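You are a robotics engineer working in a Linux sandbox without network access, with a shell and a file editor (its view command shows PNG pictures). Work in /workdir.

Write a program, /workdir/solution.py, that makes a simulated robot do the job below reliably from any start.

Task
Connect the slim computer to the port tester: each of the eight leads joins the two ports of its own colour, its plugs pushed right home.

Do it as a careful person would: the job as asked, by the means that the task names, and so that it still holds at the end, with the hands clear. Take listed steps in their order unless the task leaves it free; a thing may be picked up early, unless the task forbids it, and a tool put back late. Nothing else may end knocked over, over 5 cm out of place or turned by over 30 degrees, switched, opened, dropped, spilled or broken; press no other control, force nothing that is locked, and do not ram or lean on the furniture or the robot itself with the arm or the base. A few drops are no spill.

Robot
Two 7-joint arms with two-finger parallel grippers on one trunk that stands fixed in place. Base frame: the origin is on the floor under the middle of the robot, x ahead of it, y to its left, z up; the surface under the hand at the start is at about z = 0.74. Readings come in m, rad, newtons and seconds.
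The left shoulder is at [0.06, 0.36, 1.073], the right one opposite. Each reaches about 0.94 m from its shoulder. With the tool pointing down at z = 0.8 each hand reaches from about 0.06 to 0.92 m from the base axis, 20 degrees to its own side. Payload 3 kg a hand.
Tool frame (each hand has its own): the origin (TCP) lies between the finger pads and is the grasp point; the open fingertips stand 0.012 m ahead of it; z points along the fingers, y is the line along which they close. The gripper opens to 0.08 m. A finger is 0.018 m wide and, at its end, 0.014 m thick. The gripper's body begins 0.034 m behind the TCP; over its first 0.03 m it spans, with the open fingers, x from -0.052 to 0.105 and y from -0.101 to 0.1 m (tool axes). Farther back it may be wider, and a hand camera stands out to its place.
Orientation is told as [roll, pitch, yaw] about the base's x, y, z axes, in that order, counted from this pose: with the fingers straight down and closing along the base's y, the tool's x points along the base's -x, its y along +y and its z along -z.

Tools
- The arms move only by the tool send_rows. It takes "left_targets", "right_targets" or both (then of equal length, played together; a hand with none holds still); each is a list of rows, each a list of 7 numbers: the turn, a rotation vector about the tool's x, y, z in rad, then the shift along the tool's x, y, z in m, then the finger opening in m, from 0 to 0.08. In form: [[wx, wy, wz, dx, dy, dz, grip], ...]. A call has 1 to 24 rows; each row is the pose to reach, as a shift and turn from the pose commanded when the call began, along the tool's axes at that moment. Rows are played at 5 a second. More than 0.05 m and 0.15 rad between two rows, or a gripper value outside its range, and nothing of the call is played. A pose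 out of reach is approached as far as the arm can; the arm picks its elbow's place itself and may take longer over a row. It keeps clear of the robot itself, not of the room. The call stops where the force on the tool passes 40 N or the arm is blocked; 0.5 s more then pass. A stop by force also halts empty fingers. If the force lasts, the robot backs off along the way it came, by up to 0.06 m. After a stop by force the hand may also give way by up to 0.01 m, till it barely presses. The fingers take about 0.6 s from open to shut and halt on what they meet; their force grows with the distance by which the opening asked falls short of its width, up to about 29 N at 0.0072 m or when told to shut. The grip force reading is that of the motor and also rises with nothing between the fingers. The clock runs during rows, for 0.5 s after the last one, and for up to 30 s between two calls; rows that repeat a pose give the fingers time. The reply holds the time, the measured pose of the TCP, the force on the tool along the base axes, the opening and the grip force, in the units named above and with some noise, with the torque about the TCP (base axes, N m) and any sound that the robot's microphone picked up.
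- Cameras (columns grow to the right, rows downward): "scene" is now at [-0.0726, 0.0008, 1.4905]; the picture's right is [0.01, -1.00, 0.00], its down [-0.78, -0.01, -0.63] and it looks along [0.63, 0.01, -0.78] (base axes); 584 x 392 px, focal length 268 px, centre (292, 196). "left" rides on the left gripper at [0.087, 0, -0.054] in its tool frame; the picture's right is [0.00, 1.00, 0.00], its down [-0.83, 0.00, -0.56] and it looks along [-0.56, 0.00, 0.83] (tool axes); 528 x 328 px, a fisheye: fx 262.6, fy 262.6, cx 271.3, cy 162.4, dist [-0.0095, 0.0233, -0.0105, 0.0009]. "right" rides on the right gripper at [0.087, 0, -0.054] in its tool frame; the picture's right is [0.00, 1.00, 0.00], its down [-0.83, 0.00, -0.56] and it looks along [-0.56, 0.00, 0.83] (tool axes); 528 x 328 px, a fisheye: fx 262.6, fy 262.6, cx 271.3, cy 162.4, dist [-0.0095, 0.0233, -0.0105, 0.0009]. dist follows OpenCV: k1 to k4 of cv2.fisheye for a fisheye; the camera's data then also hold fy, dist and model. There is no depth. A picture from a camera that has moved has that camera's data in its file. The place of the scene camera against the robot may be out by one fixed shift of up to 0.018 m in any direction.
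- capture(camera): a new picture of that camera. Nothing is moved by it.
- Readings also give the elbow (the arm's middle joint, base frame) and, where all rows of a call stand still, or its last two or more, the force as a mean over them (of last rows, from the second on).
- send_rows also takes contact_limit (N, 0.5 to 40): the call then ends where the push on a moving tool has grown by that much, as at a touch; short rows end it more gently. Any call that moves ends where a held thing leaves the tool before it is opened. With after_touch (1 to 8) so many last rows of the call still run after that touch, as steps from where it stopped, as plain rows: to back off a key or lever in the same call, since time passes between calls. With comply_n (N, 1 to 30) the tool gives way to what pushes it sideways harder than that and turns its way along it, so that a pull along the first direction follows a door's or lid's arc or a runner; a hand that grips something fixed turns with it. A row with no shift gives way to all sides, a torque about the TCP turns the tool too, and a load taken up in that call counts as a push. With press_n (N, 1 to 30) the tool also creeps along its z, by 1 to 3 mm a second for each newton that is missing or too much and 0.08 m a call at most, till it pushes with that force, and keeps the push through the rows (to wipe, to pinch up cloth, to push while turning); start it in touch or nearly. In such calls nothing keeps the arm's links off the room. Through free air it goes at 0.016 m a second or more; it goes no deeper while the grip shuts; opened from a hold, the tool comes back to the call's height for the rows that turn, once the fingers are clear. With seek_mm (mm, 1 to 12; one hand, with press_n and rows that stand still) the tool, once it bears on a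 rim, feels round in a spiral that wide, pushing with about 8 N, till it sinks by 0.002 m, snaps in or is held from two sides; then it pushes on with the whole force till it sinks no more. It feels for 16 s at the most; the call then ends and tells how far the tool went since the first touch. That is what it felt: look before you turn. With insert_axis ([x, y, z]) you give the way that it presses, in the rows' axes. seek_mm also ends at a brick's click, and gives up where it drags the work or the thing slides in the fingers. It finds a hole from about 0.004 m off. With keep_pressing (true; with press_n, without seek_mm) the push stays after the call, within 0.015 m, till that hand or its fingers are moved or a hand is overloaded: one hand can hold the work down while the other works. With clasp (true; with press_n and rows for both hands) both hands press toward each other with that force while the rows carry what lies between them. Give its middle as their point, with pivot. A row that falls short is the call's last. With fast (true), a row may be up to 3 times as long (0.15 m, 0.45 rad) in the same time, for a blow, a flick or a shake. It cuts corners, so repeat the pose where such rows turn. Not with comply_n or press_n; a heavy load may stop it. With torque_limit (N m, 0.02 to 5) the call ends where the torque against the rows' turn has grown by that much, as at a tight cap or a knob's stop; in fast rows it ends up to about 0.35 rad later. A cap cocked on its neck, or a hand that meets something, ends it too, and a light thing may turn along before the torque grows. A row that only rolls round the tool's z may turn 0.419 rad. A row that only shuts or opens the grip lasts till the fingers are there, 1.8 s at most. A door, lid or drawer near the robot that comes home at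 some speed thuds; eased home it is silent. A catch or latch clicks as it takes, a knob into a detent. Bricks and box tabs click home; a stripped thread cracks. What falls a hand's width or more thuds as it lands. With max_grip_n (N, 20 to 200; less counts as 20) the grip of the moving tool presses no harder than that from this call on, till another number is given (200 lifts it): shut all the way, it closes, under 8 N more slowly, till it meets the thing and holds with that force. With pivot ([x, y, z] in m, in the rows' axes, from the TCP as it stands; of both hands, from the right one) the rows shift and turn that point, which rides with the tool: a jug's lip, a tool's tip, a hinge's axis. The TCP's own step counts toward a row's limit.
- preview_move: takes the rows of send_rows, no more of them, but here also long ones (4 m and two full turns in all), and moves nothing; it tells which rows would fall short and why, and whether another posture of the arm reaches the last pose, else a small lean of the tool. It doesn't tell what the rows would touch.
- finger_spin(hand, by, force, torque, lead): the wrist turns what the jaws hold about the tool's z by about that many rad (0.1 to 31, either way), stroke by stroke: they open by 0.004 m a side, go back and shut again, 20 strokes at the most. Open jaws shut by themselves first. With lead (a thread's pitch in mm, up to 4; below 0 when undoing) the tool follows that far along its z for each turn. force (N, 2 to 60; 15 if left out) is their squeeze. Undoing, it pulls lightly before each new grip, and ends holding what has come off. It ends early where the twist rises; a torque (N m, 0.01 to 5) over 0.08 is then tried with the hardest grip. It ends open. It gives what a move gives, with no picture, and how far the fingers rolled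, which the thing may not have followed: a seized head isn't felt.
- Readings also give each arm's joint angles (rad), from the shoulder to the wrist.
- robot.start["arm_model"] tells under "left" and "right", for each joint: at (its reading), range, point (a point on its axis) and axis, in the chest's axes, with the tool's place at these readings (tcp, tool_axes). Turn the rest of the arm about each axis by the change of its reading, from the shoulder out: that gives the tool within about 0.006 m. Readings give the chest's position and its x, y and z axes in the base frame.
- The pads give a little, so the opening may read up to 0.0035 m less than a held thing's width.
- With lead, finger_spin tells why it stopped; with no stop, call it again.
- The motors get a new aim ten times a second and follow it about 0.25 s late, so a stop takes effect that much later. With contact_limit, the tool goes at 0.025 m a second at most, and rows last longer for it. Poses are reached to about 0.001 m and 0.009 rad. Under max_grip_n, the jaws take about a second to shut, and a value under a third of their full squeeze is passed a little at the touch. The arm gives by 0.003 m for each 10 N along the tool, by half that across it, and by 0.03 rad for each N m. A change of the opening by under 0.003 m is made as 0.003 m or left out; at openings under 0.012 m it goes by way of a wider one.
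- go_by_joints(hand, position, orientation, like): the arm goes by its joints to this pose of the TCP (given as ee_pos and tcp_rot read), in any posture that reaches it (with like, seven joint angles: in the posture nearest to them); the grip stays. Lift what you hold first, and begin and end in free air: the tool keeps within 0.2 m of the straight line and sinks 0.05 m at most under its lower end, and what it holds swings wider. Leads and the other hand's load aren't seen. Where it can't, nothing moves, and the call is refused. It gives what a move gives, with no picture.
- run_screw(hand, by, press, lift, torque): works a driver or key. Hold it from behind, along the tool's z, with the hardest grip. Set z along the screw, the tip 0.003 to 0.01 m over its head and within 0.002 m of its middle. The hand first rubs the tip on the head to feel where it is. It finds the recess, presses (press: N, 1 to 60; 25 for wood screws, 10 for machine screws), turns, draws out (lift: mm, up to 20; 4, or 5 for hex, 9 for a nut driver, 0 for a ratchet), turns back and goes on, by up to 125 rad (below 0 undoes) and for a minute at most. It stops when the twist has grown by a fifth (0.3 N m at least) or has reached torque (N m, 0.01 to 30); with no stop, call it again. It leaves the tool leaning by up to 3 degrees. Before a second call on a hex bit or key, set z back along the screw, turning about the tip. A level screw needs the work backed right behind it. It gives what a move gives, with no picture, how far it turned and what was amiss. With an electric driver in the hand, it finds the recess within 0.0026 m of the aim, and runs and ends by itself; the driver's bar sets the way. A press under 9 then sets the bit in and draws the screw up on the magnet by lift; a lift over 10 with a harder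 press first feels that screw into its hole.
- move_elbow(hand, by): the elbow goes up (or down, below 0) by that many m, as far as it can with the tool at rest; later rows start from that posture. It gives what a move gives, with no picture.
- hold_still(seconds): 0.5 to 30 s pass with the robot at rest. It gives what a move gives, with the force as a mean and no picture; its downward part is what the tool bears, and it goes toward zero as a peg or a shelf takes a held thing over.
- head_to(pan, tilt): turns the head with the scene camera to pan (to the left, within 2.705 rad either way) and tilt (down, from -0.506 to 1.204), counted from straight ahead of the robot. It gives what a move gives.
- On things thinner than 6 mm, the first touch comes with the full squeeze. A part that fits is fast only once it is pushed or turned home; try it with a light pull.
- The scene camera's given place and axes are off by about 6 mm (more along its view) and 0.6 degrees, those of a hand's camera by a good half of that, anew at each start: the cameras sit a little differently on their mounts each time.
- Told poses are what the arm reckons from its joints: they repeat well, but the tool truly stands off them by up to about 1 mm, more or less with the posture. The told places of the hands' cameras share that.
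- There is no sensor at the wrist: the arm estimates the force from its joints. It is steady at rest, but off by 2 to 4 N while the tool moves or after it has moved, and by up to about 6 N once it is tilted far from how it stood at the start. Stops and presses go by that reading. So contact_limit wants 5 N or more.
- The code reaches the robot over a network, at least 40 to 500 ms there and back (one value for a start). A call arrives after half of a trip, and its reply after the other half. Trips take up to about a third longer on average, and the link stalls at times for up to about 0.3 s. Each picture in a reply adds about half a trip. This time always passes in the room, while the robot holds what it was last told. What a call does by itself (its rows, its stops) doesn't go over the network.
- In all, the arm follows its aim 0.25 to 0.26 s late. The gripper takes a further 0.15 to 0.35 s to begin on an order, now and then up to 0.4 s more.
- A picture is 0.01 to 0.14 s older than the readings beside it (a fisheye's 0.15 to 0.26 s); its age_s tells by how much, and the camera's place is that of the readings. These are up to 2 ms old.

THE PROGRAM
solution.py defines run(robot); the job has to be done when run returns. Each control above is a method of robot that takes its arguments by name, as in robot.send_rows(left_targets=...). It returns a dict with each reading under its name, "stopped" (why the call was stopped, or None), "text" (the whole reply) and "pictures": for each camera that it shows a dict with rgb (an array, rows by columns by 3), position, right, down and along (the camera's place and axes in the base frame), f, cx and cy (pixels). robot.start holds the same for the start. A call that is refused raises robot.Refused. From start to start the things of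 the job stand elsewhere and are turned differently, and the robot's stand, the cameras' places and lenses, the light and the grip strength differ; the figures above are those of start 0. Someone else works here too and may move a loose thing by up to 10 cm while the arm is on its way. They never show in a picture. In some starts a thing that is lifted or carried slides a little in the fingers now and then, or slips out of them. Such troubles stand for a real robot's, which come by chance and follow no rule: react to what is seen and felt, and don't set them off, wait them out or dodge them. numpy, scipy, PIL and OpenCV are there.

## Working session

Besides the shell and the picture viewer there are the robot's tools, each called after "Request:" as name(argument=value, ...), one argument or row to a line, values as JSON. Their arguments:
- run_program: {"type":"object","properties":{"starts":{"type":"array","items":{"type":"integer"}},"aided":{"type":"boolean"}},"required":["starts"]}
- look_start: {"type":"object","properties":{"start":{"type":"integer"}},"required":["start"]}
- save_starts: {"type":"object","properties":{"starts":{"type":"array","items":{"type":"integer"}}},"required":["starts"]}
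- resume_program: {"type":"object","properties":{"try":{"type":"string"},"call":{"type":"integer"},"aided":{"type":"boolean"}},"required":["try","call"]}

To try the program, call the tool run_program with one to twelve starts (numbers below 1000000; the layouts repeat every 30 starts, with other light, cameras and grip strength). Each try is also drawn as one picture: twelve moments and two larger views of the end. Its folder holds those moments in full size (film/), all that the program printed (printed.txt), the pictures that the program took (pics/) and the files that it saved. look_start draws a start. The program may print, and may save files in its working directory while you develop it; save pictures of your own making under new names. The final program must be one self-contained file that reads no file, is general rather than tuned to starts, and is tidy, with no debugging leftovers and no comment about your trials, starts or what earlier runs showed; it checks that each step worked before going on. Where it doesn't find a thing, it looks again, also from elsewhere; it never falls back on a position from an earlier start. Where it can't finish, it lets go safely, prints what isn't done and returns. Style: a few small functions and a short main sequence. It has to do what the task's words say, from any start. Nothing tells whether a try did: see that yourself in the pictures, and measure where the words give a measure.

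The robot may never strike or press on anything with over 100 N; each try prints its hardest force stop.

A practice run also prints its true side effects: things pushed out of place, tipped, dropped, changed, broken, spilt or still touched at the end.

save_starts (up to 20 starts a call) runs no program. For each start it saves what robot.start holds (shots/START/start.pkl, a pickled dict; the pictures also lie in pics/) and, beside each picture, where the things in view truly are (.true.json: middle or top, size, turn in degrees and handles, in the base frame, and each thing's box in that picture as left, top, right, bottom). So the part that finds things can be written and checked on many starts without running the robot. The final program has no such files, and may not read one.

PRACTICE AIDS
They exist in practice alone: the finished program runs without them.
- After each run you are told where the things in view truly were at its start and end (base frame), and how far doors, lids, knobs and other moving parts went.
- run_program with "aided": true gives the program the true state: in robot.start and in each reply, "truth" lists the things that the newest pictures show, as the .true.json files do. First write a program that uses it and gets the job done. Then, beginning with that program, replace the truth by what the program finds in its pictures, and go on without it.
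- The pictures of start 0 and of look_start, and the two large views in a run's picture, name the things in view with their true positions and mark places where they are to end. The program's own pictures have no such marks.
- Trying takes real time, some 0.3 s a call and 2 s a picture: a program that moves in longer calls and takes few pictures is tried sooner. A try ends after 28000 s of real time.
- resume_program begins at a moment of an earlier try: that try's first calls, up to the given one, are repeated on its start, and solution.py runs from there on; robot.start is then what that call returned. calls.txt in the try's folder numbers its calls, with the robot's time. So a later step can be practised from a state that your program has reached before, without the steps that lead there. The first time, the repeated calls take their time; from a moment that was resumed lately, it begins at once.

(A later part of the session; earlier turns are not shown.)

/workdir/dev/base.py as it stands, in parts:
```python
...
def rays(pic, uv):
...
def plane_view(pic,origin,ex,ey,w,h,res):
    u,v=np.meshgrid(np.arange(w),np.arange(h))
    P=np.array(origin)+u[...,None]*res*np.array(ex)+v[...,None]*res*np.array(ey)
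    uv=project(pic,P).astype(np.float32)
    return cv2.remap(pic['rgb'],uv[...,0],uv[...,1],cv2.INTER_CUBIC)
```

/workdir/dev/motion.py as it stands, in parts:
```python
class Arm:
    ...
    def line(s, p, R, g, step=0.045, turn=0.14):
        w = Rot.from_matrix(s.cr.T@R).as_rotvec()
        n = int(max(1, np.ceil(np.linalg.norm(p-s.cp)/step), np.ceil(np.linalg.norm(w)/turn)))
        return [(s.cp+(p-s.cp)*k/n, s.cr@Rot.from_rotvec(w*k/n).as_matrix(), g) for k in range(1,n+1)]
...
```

Request:
run_program(
  starts=[0],
)

```text
start 0: the program ran to its end; ended at 38 s after 29 calls; force stops 0; side effects: none; picture: runs/003_start0/film.png
truly, at the start (base frame, m): black test lead middle [0.322, 0.001, 0.742]; black test plug middle [0.313, 0.305, 0.746], turned 2.0 degrees; black test plug middle [0.331, -0.302, 0.746], turned -178.0 degrees; red test lead middle [0.451, 0.037, 0.744]; red test plug middle [0.428, 0.338, 0.745], turned 5.0 degrees; red test plug middle [0.49, -0.262, 0.746], turned -165.0 degrees; blue test lead middle [0.522, 0.017, 0.742]; blue test plug middle [0.509, 0.319, 0.744], turned 3.0 degrees; blue test plug middle [0.536, -0.285, 0.744], turned -177.0 degrees; white test lead middle [0.349, 0.093, 0.742]; white test plug middle [0.346, 0.395, 0.744], turned 1.0 degrees; white test plug middle [0.352, -0.21, 0.744], turned -179.0 degrees; yellow test lead middle [0.463, -0.037, 0.743]; yellow test plug middle [0.453, 0.265, 0.746], turned 3.0 degrees; yellow test plug middle [0.471, -0.339, 0.746], turned -177.0 degrees; green test lead middle [0.572, 0.007, 0.742]
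truly, at the end (base frame, m): black test lead middle [0.322, 0.001, 0.742]; black test plug middle [0.313, 0.305, 0.746], turned 2.0 degrees; black test plug middle [0.331, -0.302, 0.746], turned -178.0 degrees; red test lead middle [0.451, 0.037, 0.744]; red test plug middle [0.428, 0.338, 0.745], turned 5.0 degrees; red test plug middle [0.49, -0.262, 0.746], turned -165.0 degrees; blue test lead middle [0.522, 0.017, 0.742]; blue test plug middle [0.509, 0.319, 0.744], turned 3.0 degrees; blue test plug middle [0.536, -0.285, 0.744], turned -177.0 degrees; white test lead middle [0.349, 0.093, 0.742]; white test plug middle [0.346, 0.395, 0.744], turned 1.0 degrees; white test plug middle [0.352, -0.21, 0.744], turned -179.0 degrees; yellow test lead middle [0.463, -0.037, 0.743]; yellow test plug middle [0.453, 0.265, 0.746], turned 3.0 degrees; yellow test plug middle [0.471, -0.339, 0.746], turned -177.0 degrees; green test lead middle [0.572, 0.007, 0.742]
244129180908
0.7955479621887207
time: 3.9
left_ee_pos: [0.5598, 0.1906, 0.8203]
left_tcp_rot: [-0.003, -0.497, 0.004]
left_wrist_force: [1.2, 0.5, 0.0]
left_moment: [-0.03, -0.01, 0.05]
left_width: 0.0799
left_gripper_force: 0.0
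left_joint angles: [1.1, 0.618, -0.899, 2.416, -0.998, -0.332, 1.461]
left_elbow: [0.2191, 0.1891, 1.301]
right_ee_pos: [0.6203, -0.2756, 1.0124]
right_tcp_rot: [0.0, 0.0, 0.0]
right_wrist_force: [-1.4, 0.3, 0.3]
right_moment: [-0.05, -0.26, 0.05]
right_width: 0.0799
right_gripper_force: 0.1
right_joint angles: [0.101, 0.117, 0.049, 2.079, -0.007, 0.948, 0.154]
right_elbow: [0.1781, -0.3441, 1.377]
left joints allow a turn about the tool's z of: [5.585, -2.967]
chest position: [0.0004, 0.0003, 1.0731]
chest axes: [[1.0, 0.0, -0.0001], [0.0, 1.0, -0.0004], [0.0001, 0.0004, 1.0]]
head pan, tilt: [0.009, 0.887] dict_keys([]) 1.1688899993896484
time: 13.1
left_ee_pos: [0.5092, 0.3303, 0.7899]
left_tcp_rot: [0.002, 0.003, 1.573]
left_wrist_force: [-0.4, -1.7, -1.8]
left_moment: [0.06, -0.16, 0.02]
left_width: 0.0799
left_gripper_force: 0.0
left_joint angles: [0.04, 0.33, 0.023, 2.541, -0.016, 0.271, 1.648]
left_elbow: [0.2399, 0.3509, 1.3448]
right_ee_pos: [0.62, -0.2759, 1.0126]
right_tcp_rot: [0.0, 0.0, 0.0]
right_wrist_force: [-2.1, -0.2, -0.7]
right_moment: [0.08, -0.26, 0.02]
right_width: 0.0799
right_gripper_force: 0.0
right_joint angles: [0.101, 0.117, 0.049, 2.079, -0.007, 0.946, 0.154]
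right_elbow: [0.1781, -0.3441, 1.377]
left joints allow a turn about the tool's z of: [6.109, -1.222]
chest position: [0.0003, -0.0, 1.0731]
chest axes: [[1.0, 0.0, 0.0], [0.0, 1.0, -0.0001], [0.0, 0.0001, 1.0]]
head pan, tilt: [0.009, 0.887]
time: 31.6
left_ee_pos: [0.332, 0.3596, 0.7928]
left_tcp_rot: [0.0, 0.0, 1.538]
left_wrist_force: [1.5, -2.7, 0.5]
left_moment: [0.29, 0.01, -0.02]
left_width: 0.0799
left_gripper_force: 0.1
left_joint angles: [-0.6, 0.089, 0.361, 3.028, -0.794, 0.042, 2.091]
left_elbow: [0.1631, 0.395, 1.381]
right_ee_pos: [0.4999, -0.3005, 0.7901]
right_tcp_rot: [0.0, 0.0, -1.571]
right_wrist_force: [-0.9, 1.6, 1.5]
right_moment: [-0.06, -0.23, 0.14]
right_width: 0.0799
right_gripper_force: 0.0
right_joint angles: [0.035, 0.321, 0.08, 2.562, -0.099, 0.26, 1.778]
right_elbow: [0.2381, -0.3469, 1.347]
right joints allow a turn about the tool's z of: [1.222, -6.109]
chest position: [0.0003, -0.0001, 1.0731]
chest axes: [[1.0, 0.0, 0.0], [0.0, 1.0, 0.0], [0.0, 0.0, 1.0]]
head pan, tilt: [0.009, 0.887]
taken 14.354912281036377
```

```bash
cd /workdir; ls runs/003_start0 runs/003_start0/pics; grep -n STOP runs/003_start0/printed.txt; cat runs/003_start0/calls.txt | cut -c1-200; cat > tmp/a.py <<'E'
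import sys; sys.path.insert(0,'dev')
from base import *
P=pickle.load(open('runs/003_start0/pics.pkl','rb'))
def sheet(keys,name):
    ims=[cv2.resize(P[k]['rgb'][::-1,::-1] if 0 else P[k]['rgb'],None,fx=1.8,fy=1.8,interpolation=cv2.INTER_CUBIC) for k in keys]
    M=np.vstack([np.hstack(ims[i:i+2]) for i in range(0,len(ims),2)])
    cv2.imwrite(name,M[::-1,::-1,::-1])
sheet('dcba','tmp/a.png'); sheet('jihg','tmp/b.png'); sheet('lkfe','tmp/c.png')
E
python3 tmp/a.py
```

```text
runs/003_start0:
calls.txt
film
film.png
pics
pics.pkl
printed.txt
solution.py

runs/003_start0/pics:
000_left.json
000_left.png
000_right.json
000_right.png
000_scene.json
000_scene.png
002_left.json
002_left.png
004_left.json
004_left.png
007_left.json
007_left.png
009_left.json
009_left.png
013_left.json
013_left.png
015_left.json
015_left.png
017_left.json
017_left.png
021_right.json
021_right.png
023_right.json
023_right.png
026_right.json
026_right.png
030_right.json
030_right.png
032_right.json
032_right.png
035_scene.json
035_scene.png
1 1.5 s send_rows
2 1.8 s capture
3 3.9 s send_rows
4 4.2 s capture
5 5.7 s send_rows
6 6.0 s capture
7 7.6 s send_rows
8 7.9 s capture
9 9.9 s send_rows
10 13.1 s send_rows
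11 13.5 s capture
12 14.9 s send_rows
13 15.2 s capture
14 17.7 s send_rows
15 18.0 s capture
16 19.3 s send_rows
17 21.3 s send_rows
18 21.6 s capture
19 23.8 s send_rows
20 24.1 s capture
21 25.8 s send_rows
22 26.1 s capture
23 28.4 s send_rows
24 31.6 s send_rows
25 32.1 s capture
26 33.7 s send_rows
27 34.0 s capture
28 37.5 s send_rows
29 37.9 s capture
```

View /workdir/tmp/a.png

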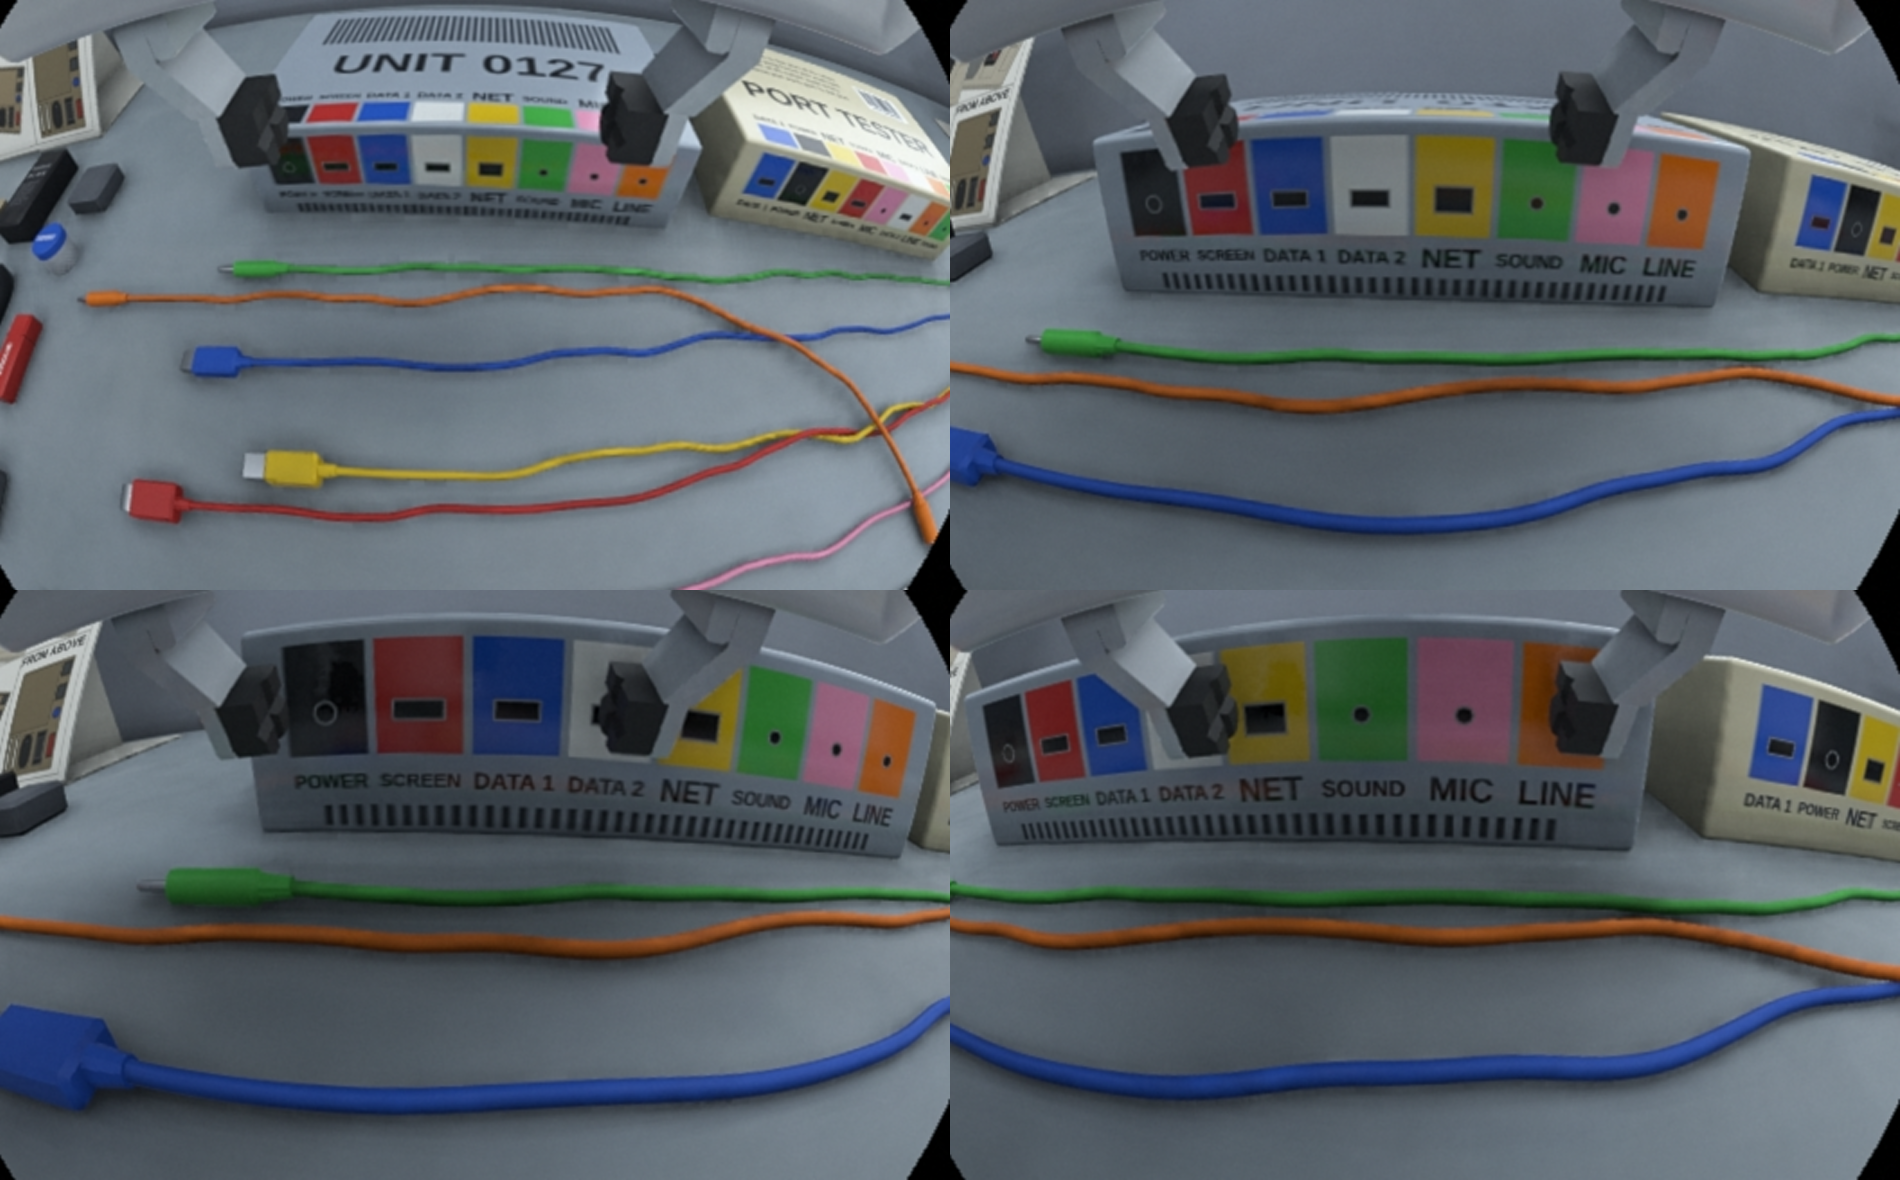

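View /workdir/tmp/b.png

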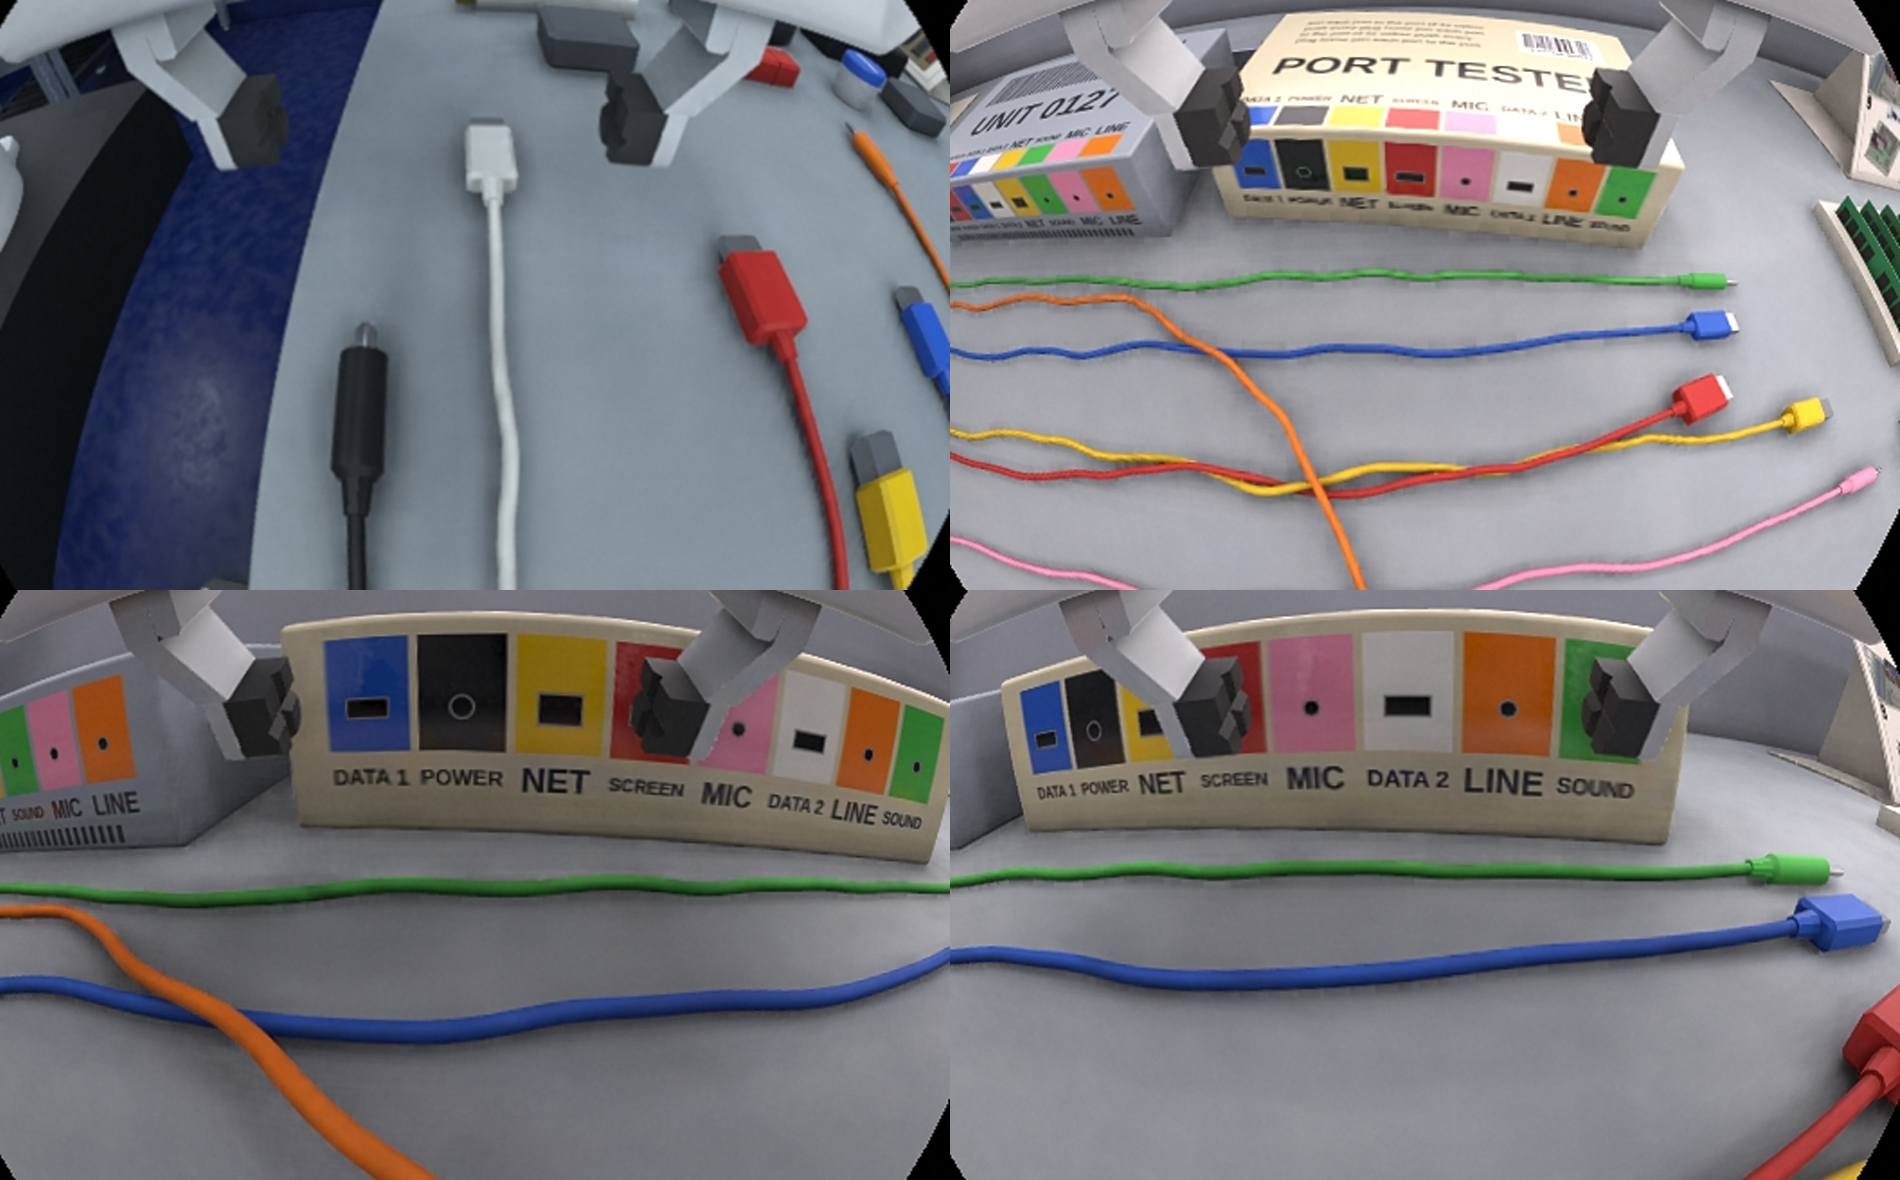

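View /workdir/tmp/c.png

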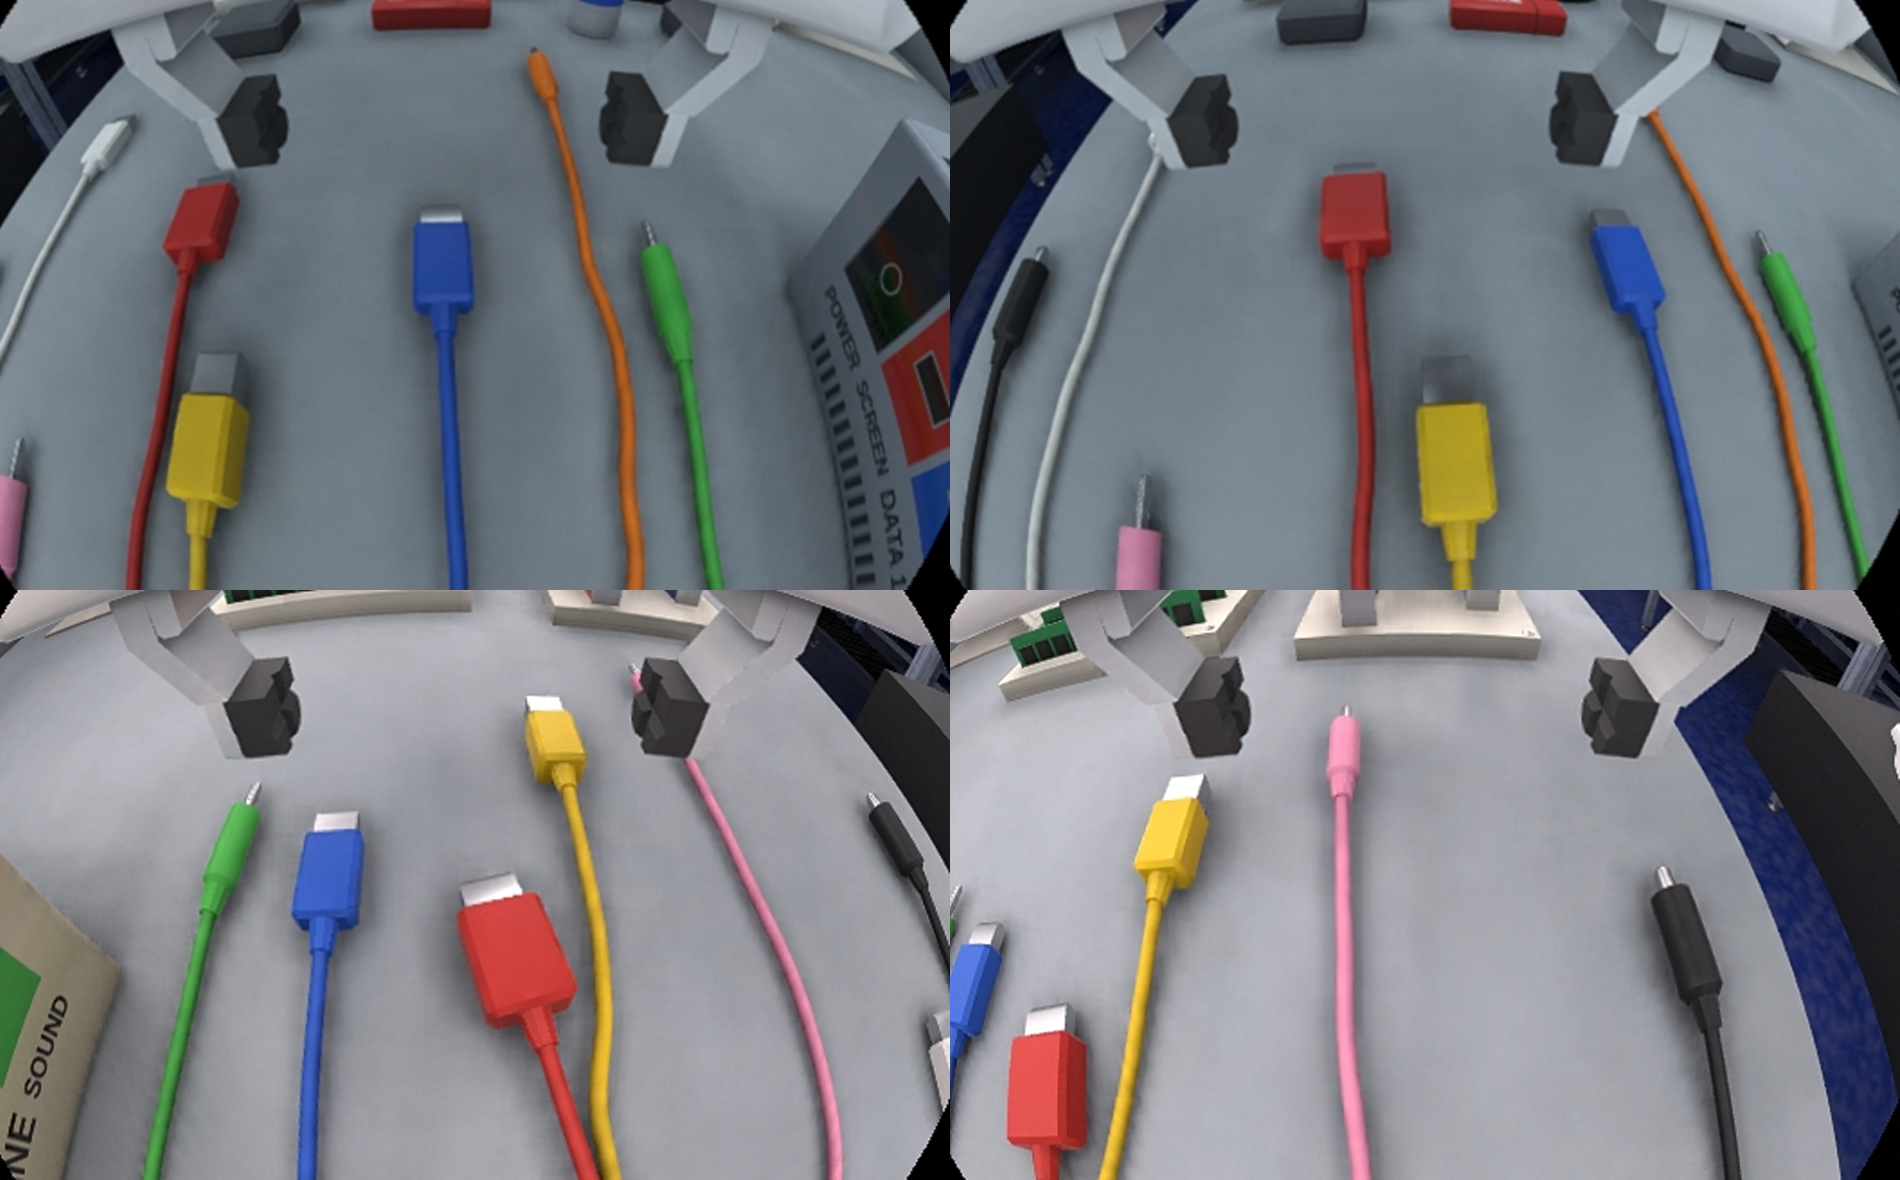

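```bash
cd /workdir; cat > tmp/a.py <<'E'
import sys; sys.path.insert(0,'dev')
from base import *
from scipy.optimize import least_squares
P=pickle.load(open('runs/003_start0/pics.pkl','rb'))
def px(sheetxy,col,row):
    x=sheetxy[0]-950*col; y=sheetxy[1]-590*row
    return np.array([(949-x+.5)/1.8-.5,(589-y+.5)/1.8-.5])
def tri(obs):
    A=np.zeros((3,3));b=np.zeros(3);L=[]
    for k,uv in obs:
        d=rays(P[k],uv)[0];o=np.array(P[k]['position']);M=np.eye(3)-np.outer(d,d);A+=M;b+=M@o;L.append((M,o))
    X=np.linalg.solve(A,b); return X,[round(np.linalg.norm(M@(X-o))*1000,2) for M,o in L]
b=[(1153,204),(1217,201),(1289,199),(1370,199),(1453,200),(1536,203),(1613,208),(1682,214)]
c=[(325,712),(418,709),(517,710),None,None,(775,737),(836,749),(886,761)]
d=[(1008,752),(1055,744),(1112,735),None,(1263,718),(1361,714),(1464,715),None]
for i in range(8):
    obs=[('b',px(b[i],1,0))]
    if c[i]: obs.append(('c',px(c[i],0,1)))
    if d[i]: obs.append(('d',px(d[i],1,1)))
    print(tri(obs))
h=[(1254,171),(1304,172),(1356,174),(1410,177),(1466,181),(1520,186),(1572,192),(1622,200)]
i_=[(366,708),(461,706),(560,709),None,(738,729),(809,741),(868,754),(916,766)]
j=[(1046,739),(1093,729),None,None,(1311,708),(1407,706),(1508,709),None]
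for i in range(8):
    obs=[('h',px(h[i],1,0))]
    if i_[i]: obs.append(('i',px(i_[i],0,1)))
    if j[i]: obs.append(('j',px(j[i],1,1)))
    print(tri(obs))
for k,p in P.items(): print(k,p['position'],p['right'],p['down'],p['along'])
E
python3 tmp/a.py
```

```text
(array([0.62576096, 0.29258094, 0.78097284]), [np.float64(0.77), np.float64(0.57), np.float64(0.3)])
(array([0.62475411, 0.26283414, 0.78051156]), [np.float64(0.75), np.float64(0.51), np.float64(0.27)])
(array([0.62285545, 0.23291153, 0.78040521]), [np.float64(1.02), np.float64(0.63), np.float64(0.46)])
(array([0.4586, 0.1894, 0.8249]), [np.float64(0.0)])
(array([0.62166554, 0.17433774, 0.77996564]), [np.float64(0.17), np.float64(0.17)])
(array([0.61701065, 0.14375702, 0.78037937]), [np.float64(1.29), np.float64(0.78), np.float64(0.6)])
(array([0.61564827, 0.1140385 , 0.78021709]), [np.float64(1.28), np.float64(0.75), np.float64(0.6)])
(array([0.61163283, 0.08677965, 0.78057467]), [np.float64(0.62), np.float64(0.62)])
(array([ 0.61731486, -0.01997781,  0.78173342]), [np.float64(0.42), np.float64(0.31), np.float64(0.14)])
(array([ 0.6133425 , -0.05016488,  0.78223217]), [np.float64(0.23), np.float64(0.2), np.float64(0.21)])
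(array([ 0.61058347, -0.07993652,  0.78212969]), [np.float64(0.18), np.float64(0.18)])
(array([ 0.4133, -0.1097,  0.9532]), [np.float64(0.0)])
(array([ 0.60483639, -0.13942381,  0.78195668]), [np.float64(0.59), np.float64(0.31), np.float64(0.41)])
(array([ 0.60193305, -0.16902447,  0.78211502]), [np.float64(0.53), np.float64(0.39), np.float64(0.41)])
(array([ 0.59896341, -0.19879031,  0.78216444]), [np.float64(0.32), np.float64(0.36), np.float64(0.22)])
(array([ 0.5954258 , -0.22853736,  0.78227762]), [np.float64(0.82), np.float64(0.82)])
a [0.4132 0.1898 0.9529] [ 1.2e-03  1.0e+00 -1.0e-04] [ 0.8273 -0.001   0.5617] [ 5.617e-01 -7.000e-04 -8.273e-01]
b [0.4586 0.1894 0.8249] [-9.e-04  1.e+00  1.e-03] [ 4.566e-01 -5.000e-04  8.897e-01] [ 0.8897  0.0013 -0.4566]
c [0.4781 0.2493 0.7947] [-8.0e-04  1.0e+00  1.3e-03] [ 0.4565 -0.0009  0.8898] [ 0.8898  0.0013 -0.4564]
d [0.4783 0.1287 0.7953] [-0.0011  1.      0.0016] [ 4.564e-01 -8.000e-04  8.898e-01] [ 0.8898  0.0017 -0.4564]
e [0.5089 0.2434 0.8436] [-1.      0.0043  0.0016] [0.0045 0.8284 0.5601] [ 0.001   0.5601 -0.8284]
f [0.4395 0.2431 0.8434] [-1.      0.0045  0.0014] [0.0046 0.8285 0.56  ] [ 0.0013  0.56   -0.8285]
g [0.3312 0.2736 0.8425] [-1.      0.0056  0.0019] [0.0056 0.8287 0.5598] [ 0.0015  0.5598 -0.8287]
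h [ 0.4133 -0.1097  0.9532] [9.e-04 1.e+00 0.e+00] [ 8.276e-01 -7.000e-04  5.614e-01] [ 5.614e-01 -5.000e-04 -8.276e-01]
i [ 0.4681 -0.0494  0.7957] [ 2.9e-03  1.0e+00 -7.0e-04] [ 4.576e-01 -7.000e-04  8.891e-01] [ 0.8891 -0.0029 -0.4576]
j [ 0.4581 -0.1693  0.7954] [2.7e-03 1.0e+00 4.0e-04] [ 0.4579 -0.0016  0.889 ] [ 0.889  -0.0022 -0.4579]
k [ 0.5002 -0.2132  0.8437] [ 1.0e+00 -1.1e-03 -1.0e-04] [-0.0009 -0.827   0.5622] [-7.000e-04 -5.622e-01 -8.270e-01]
l [ 0.3999 -0.2526  0.8434] [ 1.e+00 -9.e-04 -2.e-04] [-7.000e-04 -8.271e-01  5.622e-01] [-7.000e-04 -5.622e-01 -8.271e-01]
s [-7.2600e-02  8.0000e-04  1.4905e+00] [ 0.0092 -1.      0.    ] [-0.7751 -0.0071 -0.6319] [ 0.6318  0.0058 -0.7751]
```

```bash
cd /workdir; cat > tmp/a.py <<'E'
import sys; sys.path.insert(0,'dev')
from base import *
P=pickle.load(open('runs/003_start0/pics.pkl','rb'))
def face(k,a,b,z):
    a=np.array([*a,z]);b=np.array([*b,z]);e=(b-a)/np.linalg.norm(b-a);c=(a+b)/2
    im=plane_view(P[k],c-e*0.15+[0,0,0.045],e,[0,0,-1],1800,560,1/6000)
    for m in range(-150,151,10): cv2.line(im,((m+150)*6,0),((m+150)*6,12 if m%30 else 24),(255,0,255))
    for m in range(-45,50,5): cv2.line(im,(0,(45-m)*6),(12 if m%10 else 24,(45-m)*6),(255,0,255))
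    return im
ims=[face('c',(0.6263,0.2926),(0.6140,0.084),0.7804),face('i',(0.6168,-0.02),(0.5957,-0.2287),0.7821),face('j',(0.6168,-0.02),(0.5957,-0.2287),0.7821)]
cv2.imwrite('tmp/a.png',np.vstack(ims)[...,::-1])
E
python3 tmp/a.py
```

```text
(no output)
```

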